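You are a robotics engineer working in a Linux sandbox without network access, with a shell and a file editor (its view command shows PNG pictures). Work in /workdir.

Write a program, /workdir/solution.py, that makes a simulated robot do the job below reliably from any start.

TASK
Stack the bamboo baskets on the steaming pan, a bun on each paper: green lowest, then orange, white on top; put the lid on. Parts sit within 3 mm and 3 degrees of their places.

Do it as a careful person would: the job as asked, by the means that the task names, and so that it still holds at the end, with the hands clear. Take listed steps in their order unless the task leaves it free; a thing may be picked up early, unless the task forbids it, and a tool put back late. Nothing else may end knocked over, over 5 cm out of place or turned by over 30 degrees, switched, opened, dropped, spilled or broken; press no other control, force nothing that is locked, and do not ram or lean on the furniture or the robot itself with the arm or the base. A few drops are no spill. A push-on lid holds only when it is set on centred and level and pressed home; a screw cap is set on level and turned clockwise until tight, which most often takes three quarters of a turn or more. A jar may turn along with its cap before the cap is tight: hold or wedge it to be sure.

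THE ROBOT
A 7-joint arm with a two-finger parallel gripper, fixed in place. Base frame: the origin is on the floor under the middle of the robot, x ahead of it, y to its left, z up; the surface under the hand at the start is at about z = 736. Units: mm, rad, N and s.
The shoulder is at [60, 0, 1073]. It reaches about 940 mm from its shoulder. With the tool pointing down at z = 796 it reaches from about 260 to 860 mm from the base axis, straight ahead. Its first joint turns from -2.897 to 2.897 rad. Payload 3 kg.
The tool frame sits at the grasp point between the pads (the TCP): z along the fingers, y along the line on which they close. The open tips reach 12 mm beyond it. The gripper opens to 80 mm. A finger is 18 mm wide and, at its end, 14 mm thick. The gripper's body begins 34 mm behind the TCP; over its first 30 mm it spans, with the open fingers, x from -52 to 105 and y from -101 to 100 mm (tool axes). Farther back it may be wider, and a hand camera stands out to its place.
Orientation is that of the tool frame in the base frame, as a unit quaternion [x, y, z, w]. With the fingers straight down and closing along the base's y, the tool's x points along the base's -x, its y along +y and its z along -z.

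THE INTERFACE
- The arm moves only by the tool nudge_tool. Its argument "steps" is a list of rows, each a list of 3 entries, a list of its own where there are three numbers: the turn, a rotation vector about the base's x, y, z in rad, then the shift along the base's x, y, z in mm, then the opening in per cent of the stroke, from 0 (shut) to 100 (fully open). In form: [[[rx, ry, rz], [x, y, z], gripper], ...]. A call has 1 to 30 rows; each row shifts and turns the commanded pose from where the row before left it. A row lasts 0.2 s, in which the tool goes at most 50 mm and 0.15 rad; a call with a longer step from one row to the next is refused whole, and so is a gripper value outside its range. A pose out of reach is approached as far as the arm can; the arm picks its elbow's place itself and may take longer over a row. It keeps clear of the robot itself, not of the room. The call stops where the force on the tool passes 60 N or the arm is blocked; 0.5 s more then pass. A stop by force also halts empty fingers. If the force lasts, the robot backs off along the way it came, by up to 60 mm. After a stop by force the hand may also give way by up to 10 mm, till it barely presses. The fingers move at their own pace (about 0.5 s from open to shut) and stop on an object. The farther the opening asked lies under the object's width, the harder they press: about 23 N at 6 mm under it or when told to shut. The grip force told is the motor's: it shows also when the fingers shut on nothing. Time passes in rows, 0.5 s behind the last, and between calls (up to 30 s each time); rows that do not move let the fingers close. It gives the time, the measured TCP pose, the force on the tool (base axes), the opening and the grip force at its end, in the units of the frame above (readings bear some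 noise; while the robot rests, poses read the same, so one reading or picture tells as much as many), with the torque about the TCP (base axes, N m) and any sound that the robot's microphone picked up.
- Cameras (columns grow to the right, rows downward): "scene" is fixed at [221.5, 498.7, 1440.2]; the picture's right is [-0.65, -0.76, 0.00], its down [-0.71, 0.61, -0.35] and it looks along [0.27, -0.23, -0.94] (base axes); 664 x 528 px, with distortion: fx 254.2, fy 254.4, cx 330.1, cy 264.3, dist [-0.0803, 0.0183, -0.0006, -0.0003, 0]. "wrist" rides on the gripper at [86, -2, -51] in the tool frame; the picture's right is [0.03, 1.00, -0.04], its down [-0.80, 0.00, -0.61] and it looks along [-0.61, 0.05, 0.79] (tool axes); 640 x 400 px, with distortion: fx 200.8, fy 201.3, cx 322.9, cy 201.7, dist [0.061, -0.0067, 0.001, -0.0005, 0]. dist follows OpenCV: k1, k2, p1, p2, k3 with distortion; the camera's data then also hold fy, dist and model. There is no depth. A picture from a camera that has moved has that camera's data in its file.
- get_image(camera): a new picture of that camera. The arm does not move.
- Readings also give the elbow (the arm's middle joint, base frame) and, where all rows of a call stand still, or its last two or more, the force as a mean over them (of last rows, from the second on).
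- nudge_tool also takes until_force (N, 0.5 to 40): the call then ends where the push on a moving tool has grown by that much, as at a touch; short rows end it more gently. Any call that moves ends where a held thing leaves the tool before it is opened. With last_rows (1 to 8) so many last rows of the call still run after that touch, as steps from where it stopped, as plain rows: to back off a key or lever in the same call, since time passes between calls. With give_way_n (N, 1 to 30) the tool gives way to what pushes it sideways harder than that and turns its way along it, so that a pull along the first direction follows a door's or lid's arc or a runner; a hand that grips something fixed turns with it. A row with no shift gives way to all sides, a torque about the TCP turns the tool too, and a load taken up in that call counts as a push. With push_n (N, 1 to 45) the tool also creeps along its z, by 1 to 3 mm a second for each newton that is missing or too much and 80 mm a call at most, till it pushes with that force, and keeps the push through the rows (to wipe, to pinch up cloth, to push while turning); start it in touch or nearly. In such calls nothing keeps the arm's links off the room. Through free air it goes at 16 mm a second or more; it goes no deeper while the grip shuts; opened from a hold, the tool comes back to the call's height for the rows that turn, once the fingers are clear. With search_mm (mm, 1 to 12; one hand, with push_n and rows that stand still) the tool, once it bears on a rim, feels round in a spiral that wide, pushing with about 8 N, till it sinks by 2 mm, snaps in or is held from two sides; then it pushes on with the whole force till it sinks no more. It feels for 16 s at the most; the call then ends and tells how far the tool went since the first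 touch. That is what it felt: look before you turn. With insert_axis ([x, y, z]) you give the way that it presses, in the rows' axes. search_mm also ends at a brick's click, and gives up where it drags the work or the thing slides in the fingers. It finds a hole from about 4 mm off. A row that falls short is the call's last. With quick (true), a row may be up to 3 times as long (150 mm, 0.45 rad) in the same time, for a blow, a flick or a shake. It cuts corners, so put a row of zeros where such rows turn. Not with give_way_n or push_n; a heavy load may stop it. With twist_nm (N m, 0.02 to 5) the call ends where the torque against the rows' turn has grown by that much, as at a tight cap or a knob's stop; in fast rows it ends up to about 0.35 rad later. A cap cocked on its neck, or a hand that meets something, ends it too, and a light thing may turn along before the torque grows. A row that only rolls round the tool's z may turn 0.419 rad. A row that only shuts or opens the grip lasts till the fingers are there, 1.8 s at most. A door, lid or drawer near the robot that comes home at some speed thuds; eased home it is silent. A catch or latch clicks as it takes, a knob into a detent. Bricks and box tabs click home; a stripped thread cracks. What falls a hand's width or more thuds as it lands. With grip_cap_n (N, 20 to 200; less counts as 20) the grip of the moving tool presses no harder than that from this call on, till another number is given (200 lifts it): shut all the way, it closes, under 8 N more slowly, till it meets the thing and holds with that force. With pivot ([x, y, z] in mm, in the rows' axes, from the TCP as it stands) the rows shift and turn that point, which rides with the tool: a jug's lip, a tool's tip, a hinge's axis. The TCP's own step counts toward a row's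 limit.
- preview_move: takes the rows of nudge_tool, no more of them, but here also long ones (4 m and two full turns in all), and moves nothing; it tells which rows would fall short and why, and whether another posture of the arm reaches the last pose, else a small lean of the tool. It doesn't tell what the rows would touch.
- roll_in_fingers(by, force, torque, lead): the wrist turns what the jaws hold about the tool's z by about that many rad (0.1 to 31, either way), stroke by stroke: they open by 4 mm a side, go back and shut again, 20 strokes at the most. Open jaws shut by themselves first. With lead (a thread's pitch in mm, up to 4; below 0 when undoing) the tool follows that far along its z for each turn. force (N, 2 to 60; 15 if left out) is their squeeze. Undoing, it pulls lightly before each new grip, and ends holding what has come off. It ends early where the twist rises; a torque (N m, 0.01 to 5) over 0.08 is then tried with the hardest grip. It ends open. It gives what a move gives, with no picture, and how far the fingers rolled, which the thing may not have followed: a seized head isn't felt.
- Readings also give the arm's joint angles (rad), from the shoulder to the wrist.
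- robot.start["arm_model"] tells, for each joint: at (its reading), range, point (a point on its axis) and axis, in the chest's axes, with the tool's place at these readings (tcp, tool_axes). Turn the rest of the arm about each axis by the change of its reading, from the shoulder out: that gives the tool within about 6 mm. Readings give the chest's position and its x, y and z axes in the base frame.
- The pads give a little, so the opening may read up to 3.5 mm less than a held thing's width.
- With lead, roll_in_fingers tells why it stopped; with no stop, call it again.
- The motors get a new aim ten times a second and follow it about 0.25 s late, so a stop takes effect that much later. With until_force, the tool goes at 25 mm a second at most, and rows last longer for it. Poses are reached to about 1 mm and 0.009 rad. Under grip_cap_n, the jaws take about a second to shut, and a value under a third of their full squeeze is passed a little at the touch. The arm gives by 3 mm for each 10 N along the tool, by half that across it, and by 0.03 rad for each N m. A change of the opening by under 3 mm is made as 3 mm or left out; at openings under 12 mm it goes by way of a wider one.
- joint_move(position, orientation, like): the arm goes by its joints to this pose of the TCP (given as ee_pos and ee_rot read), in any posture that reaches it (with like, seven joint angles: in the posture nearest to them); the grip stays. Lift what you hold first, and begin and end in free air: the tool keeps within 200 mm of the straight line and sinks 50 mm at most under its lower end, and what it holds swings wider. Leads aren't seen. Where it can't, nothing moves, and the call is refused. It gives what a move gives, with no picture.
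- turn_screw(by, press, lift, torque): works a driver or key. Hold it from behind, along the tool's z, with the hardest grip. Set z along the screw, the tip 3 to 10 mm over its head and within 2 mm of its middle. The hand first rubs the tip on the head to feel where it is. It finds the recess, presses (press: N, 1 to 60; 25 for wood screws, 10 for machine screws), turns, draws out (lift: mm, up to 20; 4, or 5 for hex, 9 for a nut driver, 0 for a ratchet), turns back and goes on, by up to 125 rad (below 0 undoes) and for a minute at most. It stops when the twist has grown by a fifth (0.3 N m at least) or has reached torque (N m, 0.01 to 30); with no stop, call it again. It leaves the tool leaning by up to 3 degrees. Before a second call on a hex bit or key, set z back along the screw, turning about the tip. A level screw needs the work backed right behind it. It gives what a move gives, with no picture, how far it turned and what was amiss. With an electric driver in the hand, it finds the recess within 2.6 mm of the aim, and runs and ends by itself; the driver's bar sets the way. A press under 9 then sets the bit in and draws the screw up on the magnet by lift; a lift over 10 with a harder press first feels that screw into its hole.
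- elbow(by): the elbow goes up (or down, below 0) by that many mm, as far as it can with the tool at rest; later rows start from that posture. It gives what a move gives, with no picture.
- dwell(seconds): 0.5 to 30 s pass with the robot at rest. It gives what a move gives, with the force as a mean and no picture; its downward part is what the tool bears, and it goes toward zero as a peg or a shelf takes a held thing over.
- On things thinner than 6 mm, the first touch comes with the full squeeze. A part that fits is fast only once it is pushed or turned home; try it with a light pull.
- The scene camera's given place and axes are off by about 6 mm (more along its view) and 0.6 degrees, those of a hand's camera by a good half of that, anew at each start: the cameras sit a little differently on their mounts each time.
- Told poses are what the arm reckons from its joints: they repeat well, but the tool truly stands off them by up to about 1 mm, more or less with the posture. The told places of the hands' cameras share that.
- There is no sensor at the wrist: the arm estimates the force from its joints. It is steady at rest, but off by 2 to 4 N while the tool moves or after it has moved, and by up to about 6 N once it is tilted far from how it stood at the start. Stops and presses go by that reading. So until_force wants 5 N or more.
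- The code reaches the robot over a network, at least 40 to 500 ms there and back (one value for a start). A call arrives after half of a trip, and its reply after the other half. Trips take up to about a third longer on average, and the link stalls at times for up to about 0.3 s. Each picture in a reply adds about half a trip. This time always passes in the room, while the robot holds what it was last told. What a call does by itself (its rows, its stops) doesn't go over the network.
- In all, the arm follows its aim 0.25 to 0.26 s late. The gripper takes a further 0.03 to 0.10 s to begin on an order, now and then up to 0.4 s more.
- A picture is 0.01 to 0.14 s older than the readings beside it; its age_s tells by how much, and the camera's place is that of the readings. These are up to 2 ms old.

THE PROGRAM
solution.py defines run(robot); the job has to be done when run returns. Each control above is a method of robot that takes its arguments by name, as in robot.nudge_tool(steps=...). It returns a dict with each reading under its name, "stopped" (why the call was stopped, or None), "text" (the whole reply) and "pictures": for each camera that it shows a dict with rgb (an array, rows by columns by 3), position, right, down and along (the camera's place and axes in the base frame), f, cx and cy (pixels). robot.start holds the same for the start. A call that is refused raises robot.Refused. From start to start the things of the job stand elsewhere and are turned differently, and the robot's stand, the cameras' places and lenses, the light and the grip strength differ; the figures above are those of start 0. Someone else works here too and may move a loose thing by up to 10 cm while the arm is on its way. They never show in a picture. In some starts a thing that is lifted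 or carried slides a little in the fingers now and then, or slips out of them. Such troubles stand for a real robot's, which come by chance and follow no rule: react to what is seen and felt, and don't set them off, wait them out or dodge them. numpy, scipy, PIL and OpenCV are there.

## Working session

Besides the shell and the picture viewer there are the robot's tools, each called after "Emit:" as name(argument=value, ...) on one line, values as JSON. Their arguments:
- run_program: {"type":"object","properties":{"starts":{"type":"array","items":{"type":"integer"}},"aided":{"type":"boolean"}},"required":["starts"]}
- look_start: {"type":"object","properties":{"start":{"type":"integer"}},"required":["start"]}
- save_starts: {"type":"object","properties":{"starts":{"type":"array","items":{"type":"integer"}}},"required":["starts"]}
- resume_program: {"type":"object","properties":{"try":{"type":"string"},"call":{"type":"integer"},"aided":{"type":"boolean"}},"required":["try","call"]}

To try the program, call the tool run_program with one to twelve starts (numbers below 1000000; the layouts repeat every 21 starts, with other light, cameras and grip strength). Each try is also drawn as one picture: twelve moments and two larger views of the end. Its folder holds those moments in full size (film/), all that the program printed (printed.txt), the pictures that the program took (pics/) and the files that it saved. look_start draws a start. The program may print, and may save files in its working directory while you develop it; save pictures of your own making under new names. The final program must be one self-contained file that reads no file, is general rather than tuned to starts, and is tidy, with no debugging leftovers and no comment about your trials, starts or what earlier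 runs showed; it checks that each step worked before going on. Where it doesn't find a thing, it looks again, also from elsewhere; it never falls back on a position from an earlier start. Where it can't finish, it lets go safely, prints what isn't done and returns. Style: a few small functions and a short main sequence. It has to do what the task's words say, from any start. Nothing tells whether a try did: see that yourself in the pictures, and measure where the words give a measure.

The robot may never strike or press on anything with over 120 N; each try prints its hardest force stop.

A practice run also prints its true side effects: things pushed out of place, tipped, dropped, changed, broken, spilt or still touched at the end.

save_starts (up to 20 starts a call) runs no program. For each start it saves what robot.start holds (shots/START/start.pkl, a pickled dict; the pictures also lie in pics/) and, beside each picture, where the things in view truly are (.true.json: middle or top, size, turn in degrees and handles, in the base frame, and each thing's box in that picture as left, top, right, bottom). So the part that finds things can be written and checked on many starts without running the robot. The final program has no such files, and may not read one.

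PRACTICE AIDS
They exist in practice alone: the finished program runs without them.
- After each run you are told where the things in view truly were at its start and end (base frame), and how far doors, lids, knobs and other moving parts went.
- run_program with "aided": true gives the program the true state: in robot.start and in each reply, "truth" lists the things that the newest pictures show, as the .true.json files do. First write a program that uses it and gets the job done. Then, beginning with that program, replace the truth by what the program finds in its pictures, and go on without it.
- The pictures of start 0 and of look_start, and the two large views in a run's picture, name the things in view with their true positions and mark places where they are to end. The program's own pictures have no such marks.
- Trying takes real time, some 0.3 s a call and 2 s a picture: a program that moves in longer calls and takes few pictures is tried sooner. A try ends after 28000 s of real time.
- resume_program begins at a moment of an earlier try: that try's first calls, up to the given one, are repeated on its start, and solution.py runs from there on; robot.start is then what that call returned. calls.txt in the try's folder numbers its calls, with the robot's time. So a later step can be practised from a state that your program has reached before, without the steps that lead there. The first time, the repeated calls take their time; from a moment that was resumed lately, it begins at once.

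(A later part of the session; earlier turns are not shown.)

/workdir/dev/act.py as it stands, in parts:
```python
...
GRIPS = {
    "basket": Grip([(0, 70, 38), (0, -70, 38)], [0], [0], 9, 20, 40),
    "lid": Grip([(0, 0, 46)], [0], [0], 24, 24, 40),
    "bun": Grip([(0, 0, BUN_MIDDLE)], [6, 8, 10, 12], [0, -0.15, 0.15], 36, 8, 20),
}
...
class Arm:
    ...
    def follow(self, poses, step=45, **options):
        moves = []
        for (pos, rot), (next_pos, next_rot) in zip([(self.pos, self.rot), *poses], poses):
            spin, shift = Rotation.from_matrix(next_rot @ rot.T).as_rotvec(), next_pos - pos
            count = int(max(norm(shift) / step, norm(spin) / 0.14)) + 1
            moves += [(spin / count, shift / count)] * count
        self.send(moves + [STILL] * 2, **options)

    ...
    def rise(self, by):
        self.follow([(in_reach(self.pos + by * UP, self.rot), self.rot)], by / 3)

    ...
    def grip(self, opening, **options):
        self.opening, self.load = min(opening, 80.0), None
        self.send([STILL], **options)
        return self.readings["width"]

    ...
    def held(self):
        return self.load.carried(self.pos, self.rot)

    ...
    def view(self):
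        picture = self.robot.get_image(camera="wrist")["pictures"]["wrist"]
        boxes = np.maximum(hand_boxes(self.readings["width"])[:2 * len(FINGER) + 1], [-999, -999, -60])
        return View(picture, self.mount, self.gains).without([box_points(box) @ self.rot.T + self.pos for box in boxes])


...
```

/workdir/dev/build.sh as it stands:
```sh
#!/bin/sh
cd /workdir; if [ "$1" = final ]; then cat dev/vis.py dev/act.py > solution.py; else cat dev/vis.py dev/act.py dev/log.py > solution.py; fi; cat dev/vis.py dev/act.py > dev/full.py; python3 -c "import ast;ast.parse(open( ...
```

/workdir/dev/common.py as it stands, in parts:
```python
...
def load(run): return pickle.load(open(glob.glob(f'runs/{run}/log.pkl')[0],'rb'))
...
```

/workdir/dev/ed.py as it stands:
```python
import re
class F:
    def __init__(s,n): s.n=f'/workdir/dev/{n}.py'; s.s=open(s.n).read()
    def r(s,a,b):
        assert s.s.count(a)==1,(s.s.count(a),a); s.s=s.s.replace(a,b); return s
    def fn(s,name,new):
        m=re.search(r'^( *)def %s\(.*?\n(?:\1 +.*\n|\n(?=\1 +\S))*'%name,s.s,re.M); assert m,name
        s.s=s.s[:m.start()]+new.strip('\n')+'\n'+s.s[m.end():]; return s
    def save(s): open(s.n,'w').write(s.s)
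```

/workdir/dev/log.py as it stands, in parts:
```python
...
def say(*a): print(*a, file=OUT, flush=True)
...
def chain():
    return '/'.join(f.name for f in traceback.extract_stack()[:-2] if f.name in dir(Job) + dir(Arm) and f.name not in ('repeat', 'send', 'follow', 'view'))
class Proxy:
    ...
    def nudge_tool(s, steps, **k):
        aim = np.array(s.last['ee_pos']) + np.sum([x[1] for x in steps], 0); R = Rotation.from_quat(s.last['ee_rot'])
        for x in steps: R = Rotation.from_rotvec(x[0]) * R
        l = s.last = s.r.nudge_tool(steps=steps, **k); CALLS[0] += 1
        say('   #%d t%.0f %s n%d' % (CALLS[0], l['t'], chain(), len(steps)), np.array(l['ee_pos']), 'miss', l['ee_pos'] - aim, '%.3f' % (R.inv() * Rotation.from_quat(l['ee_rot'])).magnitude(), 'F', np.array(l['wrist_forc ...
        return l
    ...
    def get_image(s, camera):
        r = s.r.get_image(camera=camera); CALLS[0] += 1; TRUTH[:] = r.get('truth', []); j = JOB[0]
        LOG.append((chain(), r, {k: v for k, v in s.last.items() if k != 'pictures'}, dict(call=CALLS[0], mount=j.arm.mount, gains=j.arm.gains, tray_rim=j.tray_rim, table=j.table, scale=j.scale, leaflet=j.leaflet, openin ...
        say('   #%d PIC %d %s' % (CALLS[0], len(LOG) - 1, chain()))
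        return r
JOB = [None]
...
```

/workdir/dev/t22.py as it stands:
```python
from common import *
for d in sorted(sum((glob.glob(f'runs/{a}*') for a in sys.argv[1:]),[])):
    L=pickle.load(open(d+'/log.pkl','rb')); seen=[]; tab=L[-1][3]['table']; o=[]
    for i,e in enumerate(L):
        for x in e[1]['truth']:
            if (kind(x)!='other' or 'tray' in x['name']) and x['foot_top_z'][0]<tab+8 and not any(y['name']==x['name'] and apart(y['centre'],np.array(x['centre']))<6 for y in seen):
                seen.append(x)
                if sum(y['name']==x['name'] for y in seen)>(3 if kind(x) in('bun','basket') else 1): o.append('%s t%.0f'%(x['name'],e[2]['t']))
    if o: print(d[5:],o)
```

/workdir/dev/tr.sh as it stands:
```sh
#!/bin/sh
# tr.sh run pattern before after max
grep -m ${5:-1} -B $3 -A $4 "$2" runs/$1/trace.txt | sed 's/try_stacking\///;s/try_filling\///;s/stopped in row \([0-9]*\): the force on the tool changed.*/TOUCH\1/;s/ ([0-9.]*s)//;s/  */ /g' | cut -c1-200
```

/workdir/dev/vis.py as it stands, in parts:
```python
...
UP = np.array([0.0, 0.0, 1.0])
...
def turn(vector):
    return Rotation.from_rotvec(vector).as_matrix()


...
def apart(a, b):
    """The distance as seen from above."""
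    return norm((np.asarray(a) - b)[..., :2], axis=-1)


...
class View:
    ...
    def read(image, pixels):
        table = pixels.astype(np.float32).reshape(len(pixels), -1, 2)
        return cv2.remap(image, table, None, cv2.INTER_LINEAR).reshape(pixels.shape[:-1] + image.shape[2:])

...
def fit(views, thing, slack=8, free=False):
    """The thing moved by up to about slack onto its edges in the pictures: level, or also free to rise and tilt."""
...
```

View /workdir/dev/v1.png

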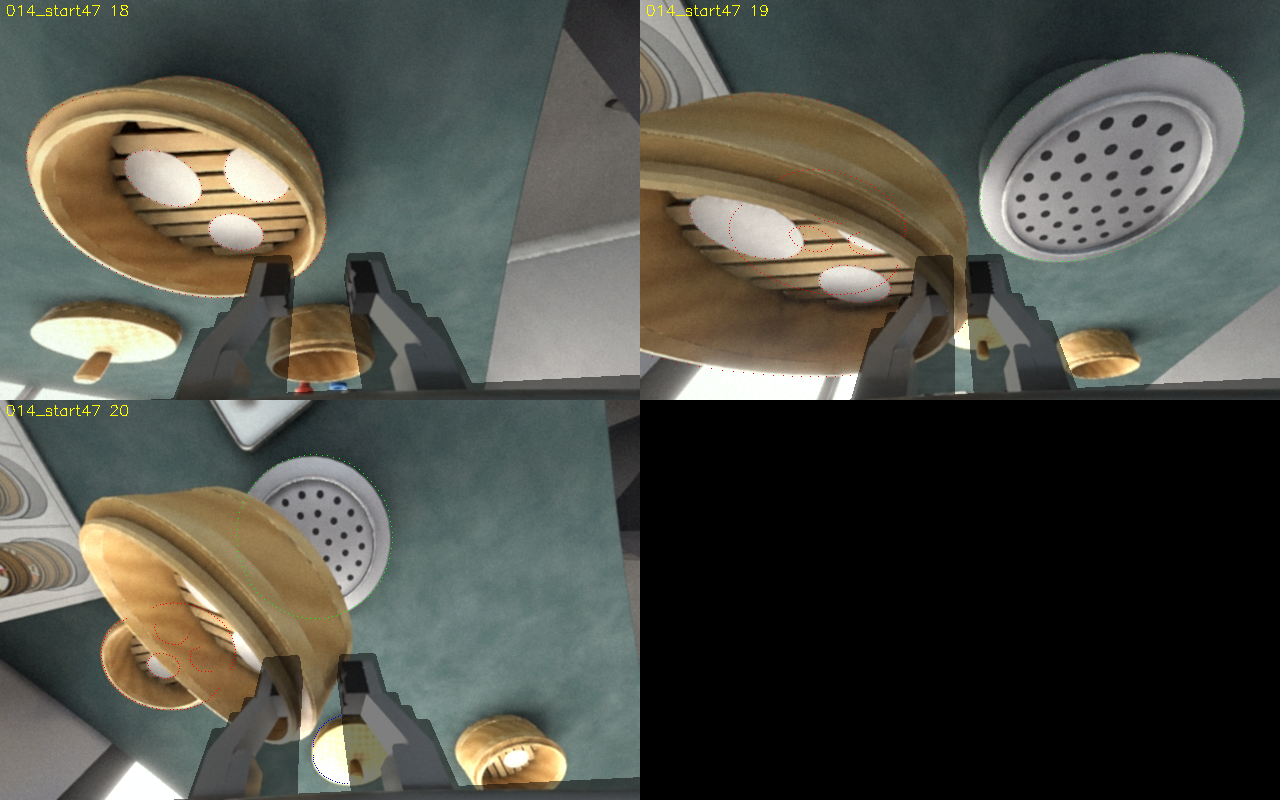

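```bash
cd /workdir && cat > dev/t23.py <<'E'
import re,glob,numpy as np,sys
np.set_printoptions(precision=1,suppress=True,linewidth=200)
pat=re.compile(r'#(\d+) t(\d+) (\S+) n\d+ \[(.*?)\] miss \[(.*?)\] (\S+) F \[(.*?)\] w (\S+) (\S+)')
rows=[]
for f in sorted(sum((glob.glob(f'runs/{a}*/trace.txt') for a in sys.argv[1:]),[])):
    t=open(f).read(); sc=re.search(r'scale (\S+)',t)
    M=[pat.search(l) for l in t.splitlines()]; M=[m for m in M if m]
    A=lambda s:np.array(s.split(),float)
    for a,b,c in zip(M,M[1:],M[2:]):
        if b[3].endswith('grip') and float(a[8])<12 and float(b[8])>15 and float(a[9])>10:
            rows.append((f[5:-10],int(b[1]),sc and float(sc[1]),float(a[8]),float(a[9]),float(b[8]),float(b[9]),A(b[7])-A(a[7]),A(c[7])[2]-A(b[7])[2],A(c[5])))
print(len(rows))
for r in sorted(rows,key=lambda r:-r[6])[:8]: print(*r)
print()
for r in sorted(rows,key=lambda r:r[3]/(r[2] or 1))[:8]: print(*r)
print(np.percentile([r[3]/(r[2] or 1) for r in rows],[5,25,50,75,95]))
print(np.percentile([r[8] for r in rows],[0,5,25,50,75,95]))
E
python3 dev/t23.py 0; grep calibrate\ \( runs/014_start47/trace.txt; sed -n 44,52p runs/014_start47/calls.txt | cut -c1-300
```

```text
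136
014_start47 47 0.953 8.3 40.5 20.5 0.6 [ 0.8  1.  -3.1] -3.9 [-0.6 -0.8 -2.8]
013_start44 51 0.93 8.6 30.9 20.9 0.3 [ 0.3 -0.4  0.6] -3.3 [-0.8  0.  -0.2]
008_start6 115 1.046 9.1 63.4 25.2 0.2 [ 0.1 -0.2 -0.8] -2.1 [ 0.4 -0.1 -0.3]
010_start14 133 0.958 8.6 25.1 20.6 0.2 [ 0.7  1.2 -4.9] -0.6000000000000001 [-0.2 -0.3 -2.9]
010_start19 171 0.991 7.5 52.8 19.5 0.2 [0.1 0.  0.5] -0.30000000000000004 [-0.2  0.4 -0.2]
012_start14 122 0.956 8.9 25.3 20.9 0.2 [ 0.3 -1.4 -1.7] 1.1 [ 0.3  0.1 -0.1]
012_start15 199 0.959 8.1 34.1 20.0 0.2 [ 0.2  0.  -0.4] -3.3 [ 0.2 -0.3  0. ]
013_start48 136 1.047 9.7 36.7 21.7 0.2 [-0.1 -0.1  0.7] -2.3 [-0.2 -0.3 -0.4]

010_start14 99 0.958 0.0 19.6 42.4 0.0 [0.1 0.  0. ] 0.7 [ 0.5 -0.2  0.1]
013_start52 218 0.999 0.0 18.9 43.9 0.1 [ 0.   0.  -0.2] -1.1 [-0.4  0.2 -0. ]
014_start55 172 1.055 0.0 22.0 46.1 0.0 [-0.1  0.   0. ] 0.6000000000000001 [-0.4 -0.7 -0.7]
010_start19 109 0.991 7.3 54.0 19.5 0.1 [-0.2 -0.1  0. ] -1.3 [-0.9  0.1 -0.3]
013_start46 47 0.992 7.4 38.7 19.5 0.0 [ 0.9  0.  -5.5] -1.6 [ 0.2 -0.3 -2.5]
013_start46 125 0.992 7.4 37.3 19.5 0.0 [0.  0.  0.5] -2.0 [-0.1  0.6  0.3]
010_start19 171 0.991 7.5 52.8 19.5 0.2 [0.1 0.  0.5] -0.30000000000000004 [-0.2  0.4 -0.2]
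014_start15 262 0.959 7.3 33.7 19.1 0.2 [-0.2 -0.1 -0.3] 1.7 [-0.1 -0.1 -0.1]
[7.6 8.1 8.4 9.  9.3]
[-3.9 -2.5 -1.5 -0.8  0.   1.2]
calibrate (2.5s) scale 0.953 table 731.9 [-2.  -0.7  2.9] pan [544.1 393.  731.9] sup 0.00 tilt 0.0 err [ 0.1  0.  -0.6] ttilt 0
44 91.3 s nudge_tool
45 93.3 s nudge_tool
46 95.9 s nudge_tool
47 97.5 s nudge_tool
48 99.5 s nudge_tool
49 102.1 s nudge_tool
50 102.3 s get_image
51 107.6 s nudge_tool
52 107.8 s get_image
```

```bash
cd /workdir && cat > solution.py <<'E'
import numpy as np
def run(robot):
    def go(shift,opening,n=3,**k):
        r=robot.nudge_tool(steps=[[[0,0,0],list(np.array(shift)/n),opening/0.8]]*n+[[[0,0,0],[0,0,0],opening/0.8]]*2,**k)
        p=robot.get_image(camera='wrist')
        T=[(x['name'][:8],x['centre'],x['tilt']) for x in p['truth'] if abs(x['centre'][0]-544)<50 and abs(x['centre'][1]-393)<50]
        print(shift,opening,r['ee_pos'],r['wrist_force'],r['width'],r['gripper_force'],T)
    print(robot.start['text'])
    go([0,0,0],20.3)
    go([0,0,8],20.3)
    go([0,0,10],20.3)
    go([0,0,-15],20.3)
    go([0,0,0],28)
    go([0,0,10],28)
    go([0,0,10],28)
    go([0,0,25],28)
E
```

```text
(no output)
```

Emit:
resume_program(try="014_start47", call=47, aided=true)

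```text
start 47: the program ran to its end; ended at 115 s after 16 calls; force stops 0; side effects: none; picture: runs/015_start47/film.png
truly, at the start (base frame, mm): steaming pan middle [544.0, 393.0, 763.0], turned -15.0 degrees; small bamboo basket middle [288.0, 414.0, 756.0], turned 33.0 degrees; frozen green bun middle [686.0, 203.0, 751.0], turned 101.0 degrees; frozen green bun middle [697.0, 77.0, 751.0], turned -106.0 degrees; frozen green bun middle [635.0, 127.0, 751.0], turned -136.0 degrees; small bamboo basket middle [665.0, 606.0, 756.0], turned -148.0 degrees; frozen orange bun middle [591.0, 156.0, 751.0], turned -110.0 degrees; frozen orange bun middle [631.0, 198.0, 751.0], turned -162.0 degrees; frozen orange bun middle [715.0, 244.0, 751.0], turned 112.0 degrees; small bamboo basket middle [103.0, 592.0, 756.0], turned -35.0 degrees; frozen white bun middle [745.0, 206.0, 751.0], turned 102.0 degrees; frozen white bun middle [722.0, 143.0, 751.0], turned 85.0 degrees; frozen white bun middle [673.0, 270.0, 751.0], turned -17.0 degrees; woven basket lid middle [345.0, 696.0, 758.0], turned -24.0 degrees
truly, at the end (base frame, mm): steaming pan middle [545.0, 395.0, 763.0], turned -14.0 degrees; small bamboo basket middle [541.0, 389.0, 814.0], turned 45.0 degrees; frozen green bun middle [686.0, 203.0, 751.0], turned 101.0 degrees; frozen green bun middle [697.0, 77.0, 751.0], turned -106.0 degrees; frozen green bun middle [635.0, 127.0, 751.0], turned -136.0 degrees; small bamboo basket middle [665.0, 606.0, 756.0], turned -148.0 degrees; frozen orange bun middle [715.0, 244.0, 751.0], turned 112.0 degrees; small bamboo basket middle [103.0, 592.0, 756.0], turned -35.0 degrees; frozen white bun middle [745.0, 206.0, 751.0],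 turned 102.0 degrees; frozen white bun middle [722.0, 143.0, 751.0], turned 85.0 degrees; frozen white bun middle [673.0, 270.0, 751.0], turned -17.0 degrees; woven basket lid middle [345.0, 696.0, 758.0], turned -24.0 degrees; soup bun tray middle [680.0, 188.0, 738.0], turned -34.0 degrees
t: 97.5
ee_pos: [493.6, 349.1, 824.0]
ee_rot: [0.912, -0.411, 0.005, -0.012]
wrist_force: [1.4, -0.5, 1.4]
mean force: [1.02, -0.61, 1.51]
wrist_torque: [0.35, 0.1, -0.01]
width: 20.5
gripper_force: 0.2
joint angles: [0.469, 0.438, 0.195, 2.21, -0.176, 0.48, -1.496]
elbow: [238.0, 108.0, 1324.9]
joints allow a turn about the tool's z of: [4.363, -2.618]
chest position: [-0.0, 0.1, 1073.0]
chest axes: [[1.0, 0.0, 0.0], [0.0, 1.0, 0.0], [0.0, 0.0, 1.0]]
[0, 0, 0] 20.3 [493.5, 349.2, 824.0] [1.4, -0.4, 1.4] 20.5 0.1 [('steaming', [549.0, 398.0, 763.0], 0), ('small ba', [548.0, 397.0, 811.0], 0)]
[0, 0, 8] 20.3 [493.8, 348.9, 829.1] [1.2, 0.1, -1.4] 20.5 0.7 [('steaming', [548.0, 397.0, 763.0], 0), ('small ba', [547.0, 396.0, 814.0], 2)]
[0, 0, 10] 20.3 [493.8, 349.0, 839.3] [-0.9, -1.4, -1.6] 20.5 0.0 [('steaming', [544.0, 394.0, 763.0], 0), ('small ba', [546.0, 395.0, 819.0], 7)]
[0, 0, -15] 20.3 [493.7, 348.6, 826.7] [-2.0, -3.4, 6.3] 20.2 0.1 [('steaming', [546.0, 395.0, 763.0], 0), ('small ba', [547.0, 396.0, 813.0], 1)]
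[0, 0, 0] 28 [493.7, 348.7, 826.5] [-0.6, -1.7, 0.2] 28.5 0.0 [('steaming', [551.0, 399.0, 763.0], 0), ('small ba', [550.0, 399.0, 813.0], 1)]
[0, 0, 10] 28 [494.0, 348.4, 834.3] [0.8, -1.9, -2.2] 28.5 0.9 [('steaming', [549.0, 398.0, 763.0], 0), ('small ba', [549.0, 398.0, 817.0], 5)]
[0, 0, 10] 28 [493.6, 348.9, 844.0] [1.3, -0.7, -1.6] 28.5 0.8 [('steaming', [545.0, 395.0, 763.0], 0), ('small ba', [548.0, 397.0, 822.0], 9)]
[0, 0, 25] 28 [493.5, 347.8, 869.4] [1.1, -2.6, -1.0] 28.5 0.1 [('steaming', [545.0, 395.0, 763.0], 0), ('small ba', [541.0, 389.0, 814.0], 3)]
```

```bash
cd /workdir && cat > solution.py <<'E'
import numpy as np
def run(robot):
    def go(shift,opening,n=3,spin=0,**k):
        r=robot.nudge_tool(steps=[[[0,0,spin/n],list(np.array(shift)/n),opening/0.8]]*n+[[[0,0,0],[0,0,0],opening/0.8]]*2,**k)
        p=robot.get_image(camera='wrist')
        T=[(x['centre'],x['tilt']) for x in p['truth'] if abs(x['centre'][0]-544)<50 and abs(x['centre'][1]-393)<50]
        print(shift,spin,opening,r['ee_pos'],r['wrist_force'],r['width'],r['gripper_force'],T)
    go([0,0,0],0,grip_cap_n=20)
    go([0,0,0],13)
    go([0,0,0],20.3)
    go([0,0,0],20.3,spin=0.15)
    go([0,0,0],20.3,spin=-0.3)
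    go([0,0,0],20.3,spin=0.15)
    go([0,0,0],0)
    go([0,0,0],20.3)
    go([0,0,12],20.3)
E
```

```text
(no output)
```

Emit:
resume_program(try="014_start47", call=46, aided=true)

```text
start 47: the program ran to its end; ended at 117 s after 18 calls; force stops 0; side effects: the hand isn't clear of steam basket0; picture: runs/016_start47/film.png
truly, at the start (base frame, mm): steaming pan middle [544.0, 393.0, 763.0], turned -15.0 degrees; small bamboo basket middle [288.0, 414.0, 756.0], turned 33.0 degrees; frozen green bun middle [686.0, 203.0, 751.0], turned 101.0 degrees; frozen green bun middle [697.0, 77.0, 751.0], turned -106.0 degrees; frozen green bun middle [635.0, 127.0, 751.0], turned -136.0 degrees; small bamboo basket middle [665.0, 606.0, 756.0], turned -148.0 degrees; frozen orange bun middle [591.0, 156.0, 751.0], turned -110.0 degrees; frozen orange bun middle [631.0, 198.0, 751.0], turned -162.0 degrees; frozen orange bun middle [715.0, 244.0, 751.0], turned 112.0 degrees; small bamboo basket middle [103.0, 592.0, 756.0], turned -35.0 degrees; frozen white bun middle [745.0, 206.0, 751.0], turned 102.0 degrees; frozen white bun middle [722.0, 143.0, 751.0], turned 85.0 degrees; frozen white bun middle [673.0, 270.0, 751.0], turned -17.0 degrees; woven basket lid middle [345.0, 696.0, 758.0], turned -24.0 degrees
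truly, at the end (base frame, mm): steaming pan middle [540.0, 397.0, 763.0], turned -12.0 degrees; small bamboo basket middle [540.0, 396.0, 811.0], turned 50.0 degrees; frozen green bun middle [686.0, 203.0, 751.0], turned 101.0 degrees; frozen green bun middle [697.0, 77.0, 751.0], turned -106.0 degrees; frozen green bun middle [635.0, 127.0, 751.0], turned -136.0 degrees; small bamboo basket middle [665.0, 606.0, 756.0], turned -148.0 degrees; frozen orange bun middle [631.0, 198.0, 751.0], turned -162.0 degrees; frozen orange bun middle [715.0, 244.0, 751.0], turned 112.0 degrees; small bamboo basket middle [103.0, 592.0, 756.0], turned -35.0 degrees; frozen white bun middle [745.0, 206.0, 751.0], turned 102.0 degrees; frozen white bun middle [722.0, 143.0, 751.0], turned 85.0 degrees; frozen white bun middle [673.0, 270.0, 751.0], turned -17.0 degrees; woven basket lid middle [345.0, 696.0, 758.0], turned -24.0 degrees; soup bun tray middle [680.0, 188.0, 738.0], turned -34.0 degrees
[0, 0, 0] 0 0 [494.1, 349.0, 824.0] [-0.3, -0.9, 4.9] 8.6 21.2 [([544.0, 393.0, 763.0], 0), ([544.0, 394.0, 812.0], 1)]
[0, 0, 0] 0 13 [493.9, 349.7, 824.1] [0.1, -1.9, 1.1] 14.4 0.0 [([546.0, 395.0, 763.0], 0), ([546.0, 396.0, 811.0], 0)]
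[0, 0, 0] 0 20.3 [493.9, 349.7, 824.2] [0.3, -1.5, 0.8] 20.2 0.0 [([547.0, 396.0, 763.0], 0), ([548.0, 397.0, 811.0], 0)]
[0, 0, 0] 0.15 20.3 [494.8, 348.2, 823.4] [1.7, -2.3, 3.9] 20.5 0.9 [([542.0, 403.0, 763.0], 0), ([541.0, 404.0, 811.0], 0)]
[0, 0, 0] -0.3 20.3 [493.7, 348.3, 822.0] [0.3, -1.1, -0.8] 20.2 0.0 [([541.0, 400.0, 763.0], 0), ([541.0, 399.0, 811.0], 0)]
[0, 0, 0] 0.15 20.3 [493.7, 348.5, 821.9] [-0.1, -1.3, 0.7] 20.2 0.0 [([541.0, 400.0, 763.0], 0), ([541.0, 399.0, 811.0], 0)]
[0, 0, 0] 0 0 [493.6, 349.1, 822.2] [-0.6, -0.1, 1.3] 8.3 18.8 [([540.0, 397.0, 763.0], 0), ([541.0, 396.0, 812.0], 1)]
[0, 0, 0] 0 20.3 [493.6, 349.1, 822.2] [0.3, -1.7, 0.8] 20.2 0.0 [([540.0, 397.0, 763.0], 0), ([540.0, 396.0, 811.0], 0)]
[0, 0, 12] 0 20.3 [493.2, 348.8, 834.3] [-0.3, -1.2, -0.6] 20.2 0.0 [([540.0, 397.0, 763.0], 0), ([540.0, 396.0, 811.0], 0)]
```

```bash
cd /workdir && python3 - <<'E'
import sys; sys.path.insert(0,'dev')
from ed import F
f=F('act')
f.r('''        self.grip(self.readings["width"] + 0.6 * GRIPS[self.load.kind].spare)
        self.rise(45)
        return True
''','''        self.let_go()
        return True

    def let_go(self):
        """Opens the fingers and draws them off; twists them free first if bamboo clings to one and moves along."""
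        thing = self.held()
        self.grip(self.readings["width"] + (5 if thing.kind == "bun" else 20))
        if thing.kind != "bun" and apart(fit([self.view()], thing, 12).pos, thing.pos) > 4:
            self.follow([(self.pos, turn(spin * UP) @ self.rot) for spin in (0.15, -0.15, 0.15, 0)])
        self.rise(45)
''').save()
E
dev/build.sh; python3 dev/sb.py 00 01 | grep -i slip; cat dev/sb.py
```

```text
1059 solution.py
from common import *
import re
# truth about each setback: where the thing was before and after
for d in sorted(sum((glob.glob(f'runs/{a}*') for a in sys.argv[1:]),[])):
    lines=open(d+'/trace.txt').read().split('\n'); L=None
    for n,l in enumerate(lines):
        if not l.startswith('SETBACK'): continue
        L=L or pickle.load(open(d+'/log.pkl','rb'))
        pg=[x for x in lines[:n] if x.startswith('plan_grip')][-1]; nx=[x for x in lines[n:] if x.startswith('plan_grip')]
        g=lambda x: re.search(r'\) (\w+ \[.*?\] sup \S+)',x).group(1)
        print(d[5:],l[8:],'|',g(pg),'->',g(nx[0]) if nx else '')Traceback (most recent call last):
  File "/workdir/dev/sb.py", line 5, in <module>
    lines=open(d+'/trace.txt').read().split('\n'); L=None
          ~~~~^^^^^^^^^^^^^^^^
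FileNotFoundError: [Errno 2] No such file or directory: 'runs/003_start0/trace.txt'
```

```bash
cd /workdir && for f in runs/*/trace.txt; do grep -H -B3 -A0 "SETBACK.*slipped" $f | grep -v "PIC\|hold\|see_top" | cut -c6-250; done
```

```text
008_start0/trace.txt-   #274 t518 try_stacking/pick/grip n1 [202.8 636.4 780.6] miss [ 0.  -0.1  0.2] 0.000 F [ 1.2  0.  -0.2] w 23.4 23.0  
008_start0/trace.txt-   #275 t521 try_stacking/nest/travel n15 [281.7 549.8 860.1] miss [ -79.4  166.7 -141. ] 0.427 F [-0.1 -0.8 -0.8] w 0.0 15.8 stopped in row 7: the held thing left the tool; the commanded pose is now the measured one 
008_start0/trace.txt:SETBACK the lid slipped out of the fingers
008_start17/trace.txt-   #180 t374 try_stacking/pick/grip n1 [705.8  37.9 767.2] miss [0.  0.  0.2] 0.005 F [ 0.8  1.2 -0.3] w 8.1 30.1  
008_start17/trace.txt-   #181 t379 try_stacking/nest/travel n17 [ 596.5 -268.6  941.3] miss [0.3 0.3 0.6] 0.009 F [-0.4 -0.2 -0.9] w 0.0 23.5 stopped in row 17: the held thing left the tool; the commanded pose is now the measured one 
008_start17/trace.txt:SETBACK the basket slipped out of the fingers
013_start48/trace.txt-   #97 t202 try_filling/pick/rise n6 [511.4 365.  775.7] miss [-0.3  0.1 -1.4] 0.009 F [ 0.   1.6 -0.3] w 23.9 0.1 stopped in row 6: the held thing left the tool; the commanded pose is now the measured one 
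013_start48/trace.txt-   #98 t207 try_filling/set_bun/travel/swing n19 [339.1 551.5 891.3] miss [0.1 0.1 0.4] 0.003 F [0.4 0.3 0.8] w 0.0 43.9  
013_start48/trace.txt:SETBACK the bun slipped out of the fingers
014_start15/trace.txt-   #217 t449 try_stacking/pick/rise n6 [156.9 621.2 792. ] miss [ 0.1  0.2 -0.3] 0.000 F [-1.1  0.2 -0.9] w 7.9 33.6  
014_start15/trace.txt-   #218 t453 try_stacking/aim_at_seat/travel/swing n20 [455.  456.9 955.8] miss [-0.3  0.5  0.4] 0.008 F [-1.4 -2.  -0.3] w 0.0 23.5 stopped in row 20: the held thing left the tool; the commanded pose is now the measured on
014_start15/trace.txt:SETBACK the basket slipped out of the fingers
```

Emit:
run_program(starts=[47], aided=true)

```text
start 47: the program ran to its end; ended at 802 s after 348 calls; force stops 0; side effects: none; picture: runs/017_start47/film.png
truly, at the start (base frame, mm): steaming pan middle [544.0, 393.0, 763.0], turned -15.0 degrees; small bamboo basket middle [288.0, 414.0, 756.0], turned 33.0 degrees; frozen green bun middle [686.0, 203.0, 751.0], turned 101.0 degrees; frozen green bun middle [697.0, 77.0, 751.0], turned -106.0 degrees; frozen green bun middle [635.0, 127.0, 751.0], turned -136.0 degrees; small bamboo basket middle [665.0, 606.0, 756.0], turned -148.0 degrees; frozen orange bun middle [591.0, 156.0, 751.0], turned -110.0 degrees; frozen orange bun middle [631.0, 198.0, 751.0], turned -162.0 degrees; frozen orange bun middle [715.0, 244.0, 751.0], turned 112.0 degrees; small bamboo basket middle [103.0, 592.0, 756.0], turned -35.0 degrees; frozen white bun middle [745.0, 206.0, 751.0], turned 102.0 degrees; frozen white bun middle [722.0, 143.0, 751.0], turned 85.0 degrees; frozen white bun middle [673.0, 270.0, 751.0], turned -17.0 degrees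; woven basket lid middle [345.0, 696.0, 758.0], turned -24.0 degrees
truly, at the end (base frame, mm): steaming pan middle [536.0, 394.0, 763.0], turned -14.0 degrees; small bamboo basket middle [534.0, 395.0, 853.0], turned 44.0 degrees; small bamboo basket middle [534.0, 395.0, 811.0], turned 165.0 degrees; small bamboo basket middle [535.0, 395.0, 895.0], turned -76.0 degrees; woven basket lid middle [534.0, 394.0, 939.0], turned -51.0 degrees
Trying again: the basket is not where it was.
The steamer is stacked, filled and covered.
```

```bash
cd /workdir && python3 dev/sum.py 017; python3 dev/t22.py 017; sed -n '/PIC 19/,/PIC 27/p' runs/017_start47/trace.txt | cut -c1-250; grep -c "let_go n" runs/017_start47/trace.txt; dev/tr.sh 017_start47 SETBACK 5 3 | cut -c1-200
```

```text
017_start47 bgggbbbbbooobwwwl | b0.8 b2.2! b9.6! b2.7! b1.3 b1.1 l1.3
      g1.2 g1.1 g0.9 dyaw-0 | o0.8 o1.2 o0.7 dyaw0 | w0.6 w0.7 w0.8 dyaw-0
017_start47 ['small bamboo basket t250', 'steaming pan t323']
   #43 PIC 19 try_stacking/aim_at_seat
hold (0.0s) basket [646.  522.4 823.1] sup 0.89 tilt 0.2 err [ 1.  -0.5  0.9] ttilt 0 local [ -9.5 -66.6  34.2]
see_top (0.1s) pan [543.2 393.4 732. ] sup 0.00 tilt 0.0 err [-0.8  0.4 -0.6] ttilt 0 diff [-0.9  0.5]
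   #44 t94 try_stacking/put/travel/swing n8 [502.9 340.6 845.8] miss [-0.3  0.4  0. ] 0.009 F [-1.1 -1.5 -0.6] w 8.6 37.7  
   #45 t96 try_stacking/put/set_down/lower n6 [503.5 339.7 831.6] miss [ 0.3 -0.5  0. ] 0.007 F [-0.4 -0.4  0.5] w 8.6 37.6  
   #46 t98 try_stacking/put/set_down/lower n9 [503.  340.9 823.9] miss [-0.2  0.7  2.8] 0.008 F [-1.4 -1.4  2.5] w 8.6 37.8 stopped in row 9: the force on the tool changed by as much as was asked; the commanded pose now lies on the row's line, as far
   #47 t100 try_stacking/put/set_down n3 [502.8 340.  824.6] miss [-0.4 -0.2 -0.3] 0.008 F [-1.3 -1.2 -0.2] w 8.6 37.9  
   #48 t101 try_stacking/put/set_down/let_go/grip n1 [502.8 340.  824.6] miss [0. 0. 0.] 0.000 F [-1.2 -1.4  0.9] w 28.5 0.0  
   #49 PIC 20 try_stacking/put/set_down/let_go
   #50 t103 try_stacking/put/set_down/let_go/rise n6 [503.  340.1 869.3] miss [ 0.2  0.1 -0.3] 0.000 F [-1.2 -1.2 -0.5] w 28.5 0.2  
   #51 t106 try_stacking/on_top/look/travel/swing n10 [521.2 445.6 937.1] miss [-0.2  0.6  0.5] 0.008 F [ 0.5 -2.4 -0.6] w 28.5 0.1  
   #52 PIC 21 try_stacking/on_top/look
   #53 t110 try_stacking/on_top/check_from_sides/look/travel/swing n15 [613.9 372.9 946.5] miss [ 0.5 -1.2 -0.8] 0.006 F [ 0.3 -1.4 -0.8] w 28.5 0.0  
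   #54 PIC 22 try_stacking/on_top/check_from_sides/look
   #55 t117 try_stacking/on_top/check_from_sides/look/travel/swing n29 [471.7 387.4 946.7] miss [ 0.4  0.7 -0.6] 0.006 F [ 1.1 -1.2  0.2] w 28.5 0.1  
   #56 PIC 23 try_stacking/on_top/check_from_sides/look
on_top (0.3s) basket [543.4 392.7 787.5] sup 0.95 tilt 0.2 err [ 0.4 -0.4  0.3] ttilt 0 off [-0.8 -0.2  0.3] axis [-0.8 -0.2] True proud 0.5 PAN pan [544.1 392.9 732. ] sup 0.00 tilt 0.0 err [ 0.1 -0.1 -0.6] ttilt 0
   #57 t123 try_filling/inspect_basket/look/travel/swing n20 [519.3 445.6 888.7] miss [-0.8 -0.3 -0.8] 0.009 F [-1.3 -1.   0.5] w 28.5 0.1  
   #58 PIC 24 try_filling/inspect_basket/look
see_top (0.0s) basket [543.3 392.7 787.2] sup 0.94 tilt 0.0 err [ 0.3 -0.3 -0. ] ttilt 0 diff [-0. -0.]
inspect_basket (1.0s) none
   #59 t128 try_filling/find/look/travel/swing n15 [705.6 133.7 865.9] miss [0.1 0.4 0.2] 0.005 F [ 0.  -1.   0.2] w 28.5 0.1  
   #60 PIC 25 try_filling/find/look
note (1.8s) seen ggooow known BLgggooowww
plan_grip (2.1s) greenbun [697.1  76.7 735.8] sup 1.05 tilt 0.0 err [ 0.1 -0.3 -0.7] ttilt 0 value 6.2 twist 0.92 pitch/roll [0.1, -0.15] stretch 554
   #61 t135 try_filling/pick/travel/swing n8 [696.7  78.  823.6] miss [ 0.5 -0.5  0.2] 0.003 F [ 0.6 -0.6  0.2] w 42.6 0.1  
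   #62 PIC 26 try_filling/pick
   #63 t139 try_filling/pick/lower n17 [696.2  78.4 757.4] miss [-0.2  0.2 -0.1] 0.003 F [ 0.  -1.5  0.8] w 42.6 0.0  
   #64 t141 try_filling/pick/grip n1 [696.2  78.4 757.4] miss [0. 0. 0.] 0.003 F [ 0.2 -1.7  0.7] w 33.6 19.2  
hold (0.0s) greenbun [697.   76.5 735.8] sup 1.09 tilt 0.0 err [ 0.  -0.5 -0.8] ttilt 0 local [-1.   1.6 21.7]
   #65 t143 try_filling/pick/rise n6 [696.4  78.5 769.1] miss [ 0.2  0.1 -0.3] 0.000 F [ 0.4 -1.6 -1.7] w 33.6 19.7  
   #66 t147 try_filling/set_bun/travel/swing n16 [533.4 361.5 874.6] miss [-0.2 -0.2  0.6] 0.003 F [-0.6 -2.1 -0.3] w 33.6 19.4  
   #67 PIC 27 try_filling/set_bun
1
 #109 PIC 38 find/look
note seen BL known BLooowwww
plan_grip basket [288.1 413.6 732. ] sup 0.96 tilt 0.0 err [ 0.1 -0.4 -0.2] ttilt 0 value 11.9 twist 0.94 pitch/roll [0.0, 0.0] stretch 343
 #110 t250 pick/travel/swing n8 [230.2 379.7 814.5] miss [-0.2 -0.6 -0. ] 0.004 F [ 0.1 -2. 0.6] w 28.2 0.1 
 #111 PIC 39 pick
SETBACK the basket is not where it was
 #112 t254 on_top/look/travel/swing n15 [520.9 444.8 979.5] miss [-0. -0.3 1.1] 0.007 F [-1.3 -1.4 -0.5] w 28.2 0.0 
 #113 PIC 40 on_top/look
see_top basket [543.2 392.9 787.2] sup 1.00 tilt 0.0 err [ 0.2 -0.1 -0. ] ttilt 0 diff [ 0.2 -0.1]
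```

```bash
cd /workdir && sed -n '/PIC 41/,/PIC 68/p' runs/017_start47/trace.txt | grep -v "swing\|PIC" | sed 's/try_stacking\///; s/  */ /g' | cut -c1-230
```

```text
note (2.3s) seen BL known BLooowwww
plan_grip (0.1s) basket [336.3 435.5 732. ] sup 0.96 tilt 0.0 err [ 0.3 -0.5 -0.2] ttilt 0 value 11.9 twist 1.02 pitch/roll [0.0, 0.0] stretch 382
 #118 t267 pick/lower n13 [278.6 402.3 768.4] miss [0. 0.1 0.2] 0.002 F [-0.1 -1.4 1.3] w 28.2 0.1 
 #119 t269 pick/grip n1 [278.6 402.3 768.5] miss [0. 0. 0.1] 0.000 F [ 0.6 -1.3 2.1] w 9.0 36.6 
hold (0.0s) basket [336.3 435.5 732. ] sup 0.96 tilt 0.0 err [ 0.3 -0.5 -0.2] ttilt 0 local [ 0.2 -66.6 36.5]
 #120 t271 pick/rise n6 [278.2 401.9 779.8] miss [-0.4 -0.4 -0.7] 0.002 F [-0.4 -1.8 -2.5] w 9.0 36.2 
hold (0.0s) basket [665.7 504.7 864.6] sup 0.89 tilt 0.6 err [ 0.8 -1. 0.4] ttilt 0 local [ 0.5 -66.6 36.2]
see_top (0.0s) basket [542.5 393.2 787.2] sup 0.94 tilt 0.0 err [-0.5 0.2 -0. ] ttilt 0 diff [-0.5 0.2]
 #124 t280 put/set_down/lower n6 [494.5 347.5 873.2] miss [ 0.1 -0.1 -0.4] 0.004 F [-0.3 -0.8 -1.1] w 8.0 37.7 
 #125 t283 put/set_down/lower n9 [494.9 347.9 865.3] miss [0.5 0.3 2.2] 0.007 F [-0.3 -1. 4.1] w 8.0 38.2 
 #126 t284 put/set_down/let_go/grip n1 [494.6 347.9 863.3] miss [-0.3 0. -2. ] 0.000 F [-0.4 -0.9 1.2] w 28.2 0.0 
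 #128 t286 put/set_down/let_go/rise n6 [494.7 347.4 908.4] miss [ 0.1 -0.5 0.1] 0.000 F [-0.4 -1.1 -1.5] w 28.2 0.1 
on_top (0.3s) basket [542.3 394.3 829.3] sup 0.94 tilt 0.2 err [0.3 0.2 0.1] ttilt 0 off [-1.4 1.3 0.2] axis [-1.8 1.3] False proud 0.5 PAN pan [544.1 393. 732. ] sup 0.92 tilt 0.0 err [ 0.1 0. -0.6] ttilt 0
plan_grip (0.1s) basket [542.3 394.3 829.3] sup 0.94 tilt 0.2 err [0.3 0.2 0.1] ttilt 0 value 11.9 twist 0.79 pitch/roll [0.0, 0.0] stretch 580
 #137 t308 pick/lower n11 [607.1 382.8 865.7] miss [-0.8 0.1 0.2] 0.004 F [-0.9 -1.2 1.2] w 28.2 0.0 
 #138 t310 pick/grip n1 [607.6 382.8 865.9] miss [0.5 0. 0.2] 0.013 F [-2. -0.4 2.4] w 8.0 41.3 
hold (0.0s) basket [542. 394.4 829.3] sup 0.94 tilt 0.2 err [-0. 0.3 0.1] ttilt 0 local [-0.1 66. 37.7]
 #139 t312 pick/rise n6 [607.9 382.8 877.3] miss [ 0.3 0. -0.6] 0.013 F [-1.3 -1.1 -2.3] w 8.0 41.4 
hold (0.0s) basket [383.3 432.2 867. ] sup 0.89 tilt 0.9 err [ 0.4 -0.4 0.8] ttilt 1 local [ 0.5 65.6 37.2]
see_top (0.0s) basket [542.5 393. 787.2] sup 0.88 tilt 0.0 err [ 0.5 0. -0. ] ttilt 0 diff [-0.6 0. ]
 #143 t319 put/set_down/lower n6 [607.8 376.9 874.6] miss [-0. 0.2 0.5] 0.007 F [-1.6 -1.7 -0.8] w 8.0 41.4 
 #144 t322 put/set_down/lower n9 [608.1 377. 865.8] miss [0.3 0.3 2.2] 0.006 F [-0.1 -1. 3.6] w 8.0 41.3 
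 #145 t323 put/set_down/let_go/grip n1 [608.4 376.5 865.3] miss [ 0.3 -0.5 -0.5] 0.010 F [ 1.7 -0.7 3.5] w 27.8 0.1 
 #147 t327 put/set_down/let_go n12 [607.7 376.9 863.6] miss [-0.7 0.4 -1.7] 0.014 F [-0.4 -0.9 -0.7] w 28.2 0.1 
 #148 t329 put/set_down/let_go/rise n6 [607.3 376.7 908. ] miss [-0.4 -0.2 -0.6] 0.000 F [-1. -0.5 -1. ] w 28.2 0.0 
on_top (0.2s) basket [534.5 392.6 829.3] sup 0.94 tilt 0.3 err [ 0.6 -0.5 0.1] ttilt 0 off [-9.2 -0.4 0.3] axis [-9.6 -0.4] False proud 0.6 PAN pan [544.1 393. 732. ] sup 0.92 tilt 0.0 err [ 8.1 -1. -0.6] ttilt 0
plan_grip (0.1s) basket [534.5 392.6 829.3] sup 0.94 tilt 0.3 err [ 0.6 -0.5 0.1] ttilt 0 value 11.9 twist 0.94 pitch/roll [0.0, 0.0] stretch 581
 #157 t351 pick/lower n12 [600.4 393.3 865.2] miss [-0.7 0.7 -0.3] 0.005 F [-0.8 -0.4 1.1] w 28.2 0.0 
 #158 t353 pick/grip n1 [600.4 393.3 865.3] miss [0. 0. 0.1] 0.005 F [-1. -0.4 1.1] w 7.7 41.5 
hold (0.0s) basket [533.8 392.6 829.3] sup 0.94 tilt 0.3 err [-0.1 -0.5 0.1] ttilt 0 local [ 0.9 66.6 36. ]
 #159 t355 pick/rise n6 [600.6 393.3 877.8] miss [0.2 0. 0.5] 0.000 F [-0.9 -0.6 -1.9] w 7.4 41.5 
hold (0.0s) basket [379.5 402.2 864.6] sup 0.88 tilt 0.6 err [ 0.7 -0.7 1.4] ttilt 0 local [-1.3 65.7 34.9]
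see_top (0.0s) basket [533.9 393.6 787.2] sup 0.84 tilt 0.0 err [-0.1 -0.4 -0. ] ttilt 0 diff [0. 0.]
 #163 t363 put/set_down/lower n6 [600.4 392. 873.9] miss [0.3 0.4 0.5] 0.002 F [-0.8 -3. 0.3] w 7.4 40.8 
 #164 t365 put/set_down/lower n9 [599.8 392.1 865.3] miss [-0.3 0.5 2.4] 0.009 F [-1.7 -2.7 3.7] w 7.4 40.7 
 #165 t366 put/set_down/let_go/grip n1 [599.7 392. 862.9] miss [-0.1 -0.1 -2.4] 0.000 F [-0.6 -2.2 0.5] w 27.5 0.2 
 #167 t369 put/set_down/let_go/rise n6 [599.7 391.4 908. ] miss [ 0. -0.6 0.1] 0.000 F [ 0.6 -1.4 -2.2] w 27.5 0.1 
on_top (0.3s) basket [533.3 394. 829.2] sup 0.94 tilt 0.4 err [ 0.4 -0.1 -0. ] ttilt 0 off [-1.9 0.2 0.1] axis [-2.7 0.1] False proud 0.6 PAN pan [536. 394. 732.] sup 0.81 tilt 0.0 err [ 0. -0. -0.6] ttilt 0
plan_grip (0.1s) basket [533.3 394. 829.2] sup 0.94 tilt 0.4 err [ 0.4 -0.1 -0. ] ttilt 0 value 11.9 twist 0.99 pitch/roll [0.0, 0.0] stretch 471
 #176 t391 pick/lower n11 [467.7 382. 865.4] miss [-0. -0.5 0.1] 0.002 F [-0.7 -0.7 1. ] w 27.5 0.0 
 #177 t393 pick/grip n1 [467.7 382. 865.5] miss [0. 0. 0.1] 0.000 F [-0.7 -0.5 1.3] w 8.6 36.0 
hold (0.0s) basket [533.2 394. 829.2] sup 0.94 tilt 0.4 err [ 0.3 -0.1 -0. ] ttilt 0 local [ -0.5 -66.6 36.4]
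 #178 t395 pick/rise n6 [467.5 382.4 877.2] miss [-0.2 0.4 -0.3] 0.003 F [-0.6 -1.2 -2.2] w 8.6 36.7 
hold (0.0s) basket [698.2 420.9 865. ] sup 0.90 tilt 0.3 err [ 1.2 -1. -0.2] ttilt 0 local [ 0.8 -66.9 36.4]
see_top (0.0s) basket [533.5 394.5 787.2] sup 0.87 tilt 0.0 err [-0.5 0.5 -0. ] ttilt 0 diff [-0.4 0.9]
 #182 t402 put/set_down/lower n6 [468.8 382.5 874. ] miss [-0.2 -0.5 0. ] 0.006 F [-1.8 -1.3 0. ] w 8.6 37.0 
 #183 t405 put/set_down/lower n9 [468.7 384.4 865.4] miss [-0.3 1.4 1.9] 0.009 F [-1.6 -2.5 4.6] w 8.6 36.9 
 #184 t406 put/set_down n3 [469.6 382.2 865.5] miss [ 0.6 -0.8 -0.9] 0.003 F [-1.4 -0.2 2.7] w 8.6 37.4 
 #185 t408 put/set_down n3 [468.6 383.2 865.4] miss [-0.4 0.2 -1. ] 0.005 F [-0.6 -1.9 -0.3] w 8.6 37.0 
 #186 t409 put/set_down/let_go/grip n1 [468.6 383.3 865.4] miss [0. 0.1 0. ] 0.000 F [-0.6 -1.5 -0.4] w 28.8 0.0 
 #188 t411 put/set_down/let_go/rise n6 [468.4 382.9 909.6] miss [-0.2 -0.4 -0.8] 0.000 F [-1. -1.6 -1.1] w 28.8 0.0 
on_top (0.3s) basket [534.4 394.6 829.4] sup 0.93 tilt 0.4 err [ 0.4 -0.5 0.2] ttilt 0 off [-0.6 0.6 0.3] axis [-1.3 0.3] True proud 0.8 PAN pan [535.7 394.3 732. ] sup 0.88 tilt 0.0 err [-0.3 0.3 -0.6] ttilt 0
see_top (0.0s) basket [534.3 394.5 829.1] sup 0.93 tilt 0.0 err [ 0.3 -0.5 -0.1] ttilt 0 diff [-0. -0.2]
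inspect_basket (1.1s) none
note (2.1s) seen ooowww known Looowwww
plan_grip (2.0s) orangebun [630.8 198.1 735.8] sup 1.15 tilt 0.0 err [-0.2 0.1 -0.7] ttilt 0 value 8.4 twist 0.01 pitch/roll [0.3, 0.0] stretch 592
 #200 t446 try_filling/pick/lower n13 [633.5 198.9 805.6] miss [ 0.1 -0.2 0.2] 0.002 F [-0.9 -0.4 -0.4] w 42.6 0.1 
```

```bash
cd /workdir && cat > dev/drop.py <<'E'

# ---- development: lets things fall, to practise the recovery
DROPS = {'basket': 0.5, 'lid': 0.7, 'bun': 0.2}
_nudge = Proxy.nudge_tool; RNG = [None]; PLAN = [None, False]
def _dropping(s, steps, **k):
    j = JOB[0]; c = chain()
    RNG[0] = RNG[0] or np.random.default_rng(int(abs(np.sum(s.start['pictures']['scene']['position'])) * 100))
    if c.endswith('pick/rise'): PLAN[1] = RNG[0].random() < DROPS[j.arm.load.kind]
    if PLAN[1] and j.arm.load and c.endswith('swing') and len(steps) > 6:
        PLAN[1] = False; n = int(RNG[0].integers(2, len(steps) - 3)); kind = j.arm.load.kind
        steps = [[a, b, (60 if kind == 'bun' else 55) if i >= n else g] for i, (a, b, g) in enumerate(steps[:n + 4])]
        say('DROP', kind, n); _nudge(s, steps, **k)
        r = _nudge(s, [[[0, 0, 0], [0, 0, 0], 0]] * 8); r['stopped'] = 'the held thing left the tool'
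        return r
    return _nudge(s, steps, **k)
Proxy.nudge_tool = _dropping
E
cat > dev/build.sh <<'E'
#!/bin/sh
cd /workdir; cat dev/vis.py dev/act.py > dev/full.py
case "$1" in final) cat dev/full.py;; drop) cat dev/full.py dev/log.py dev/drop.py;; *) cat dev/full.py dev/log.py;; esac > solution.py
python3 -c "import ast;ast.parse(open('solution.py').read())"; wc -l solution.py
E
dev/build.sh drop
```

```text
1075 solution.py
```

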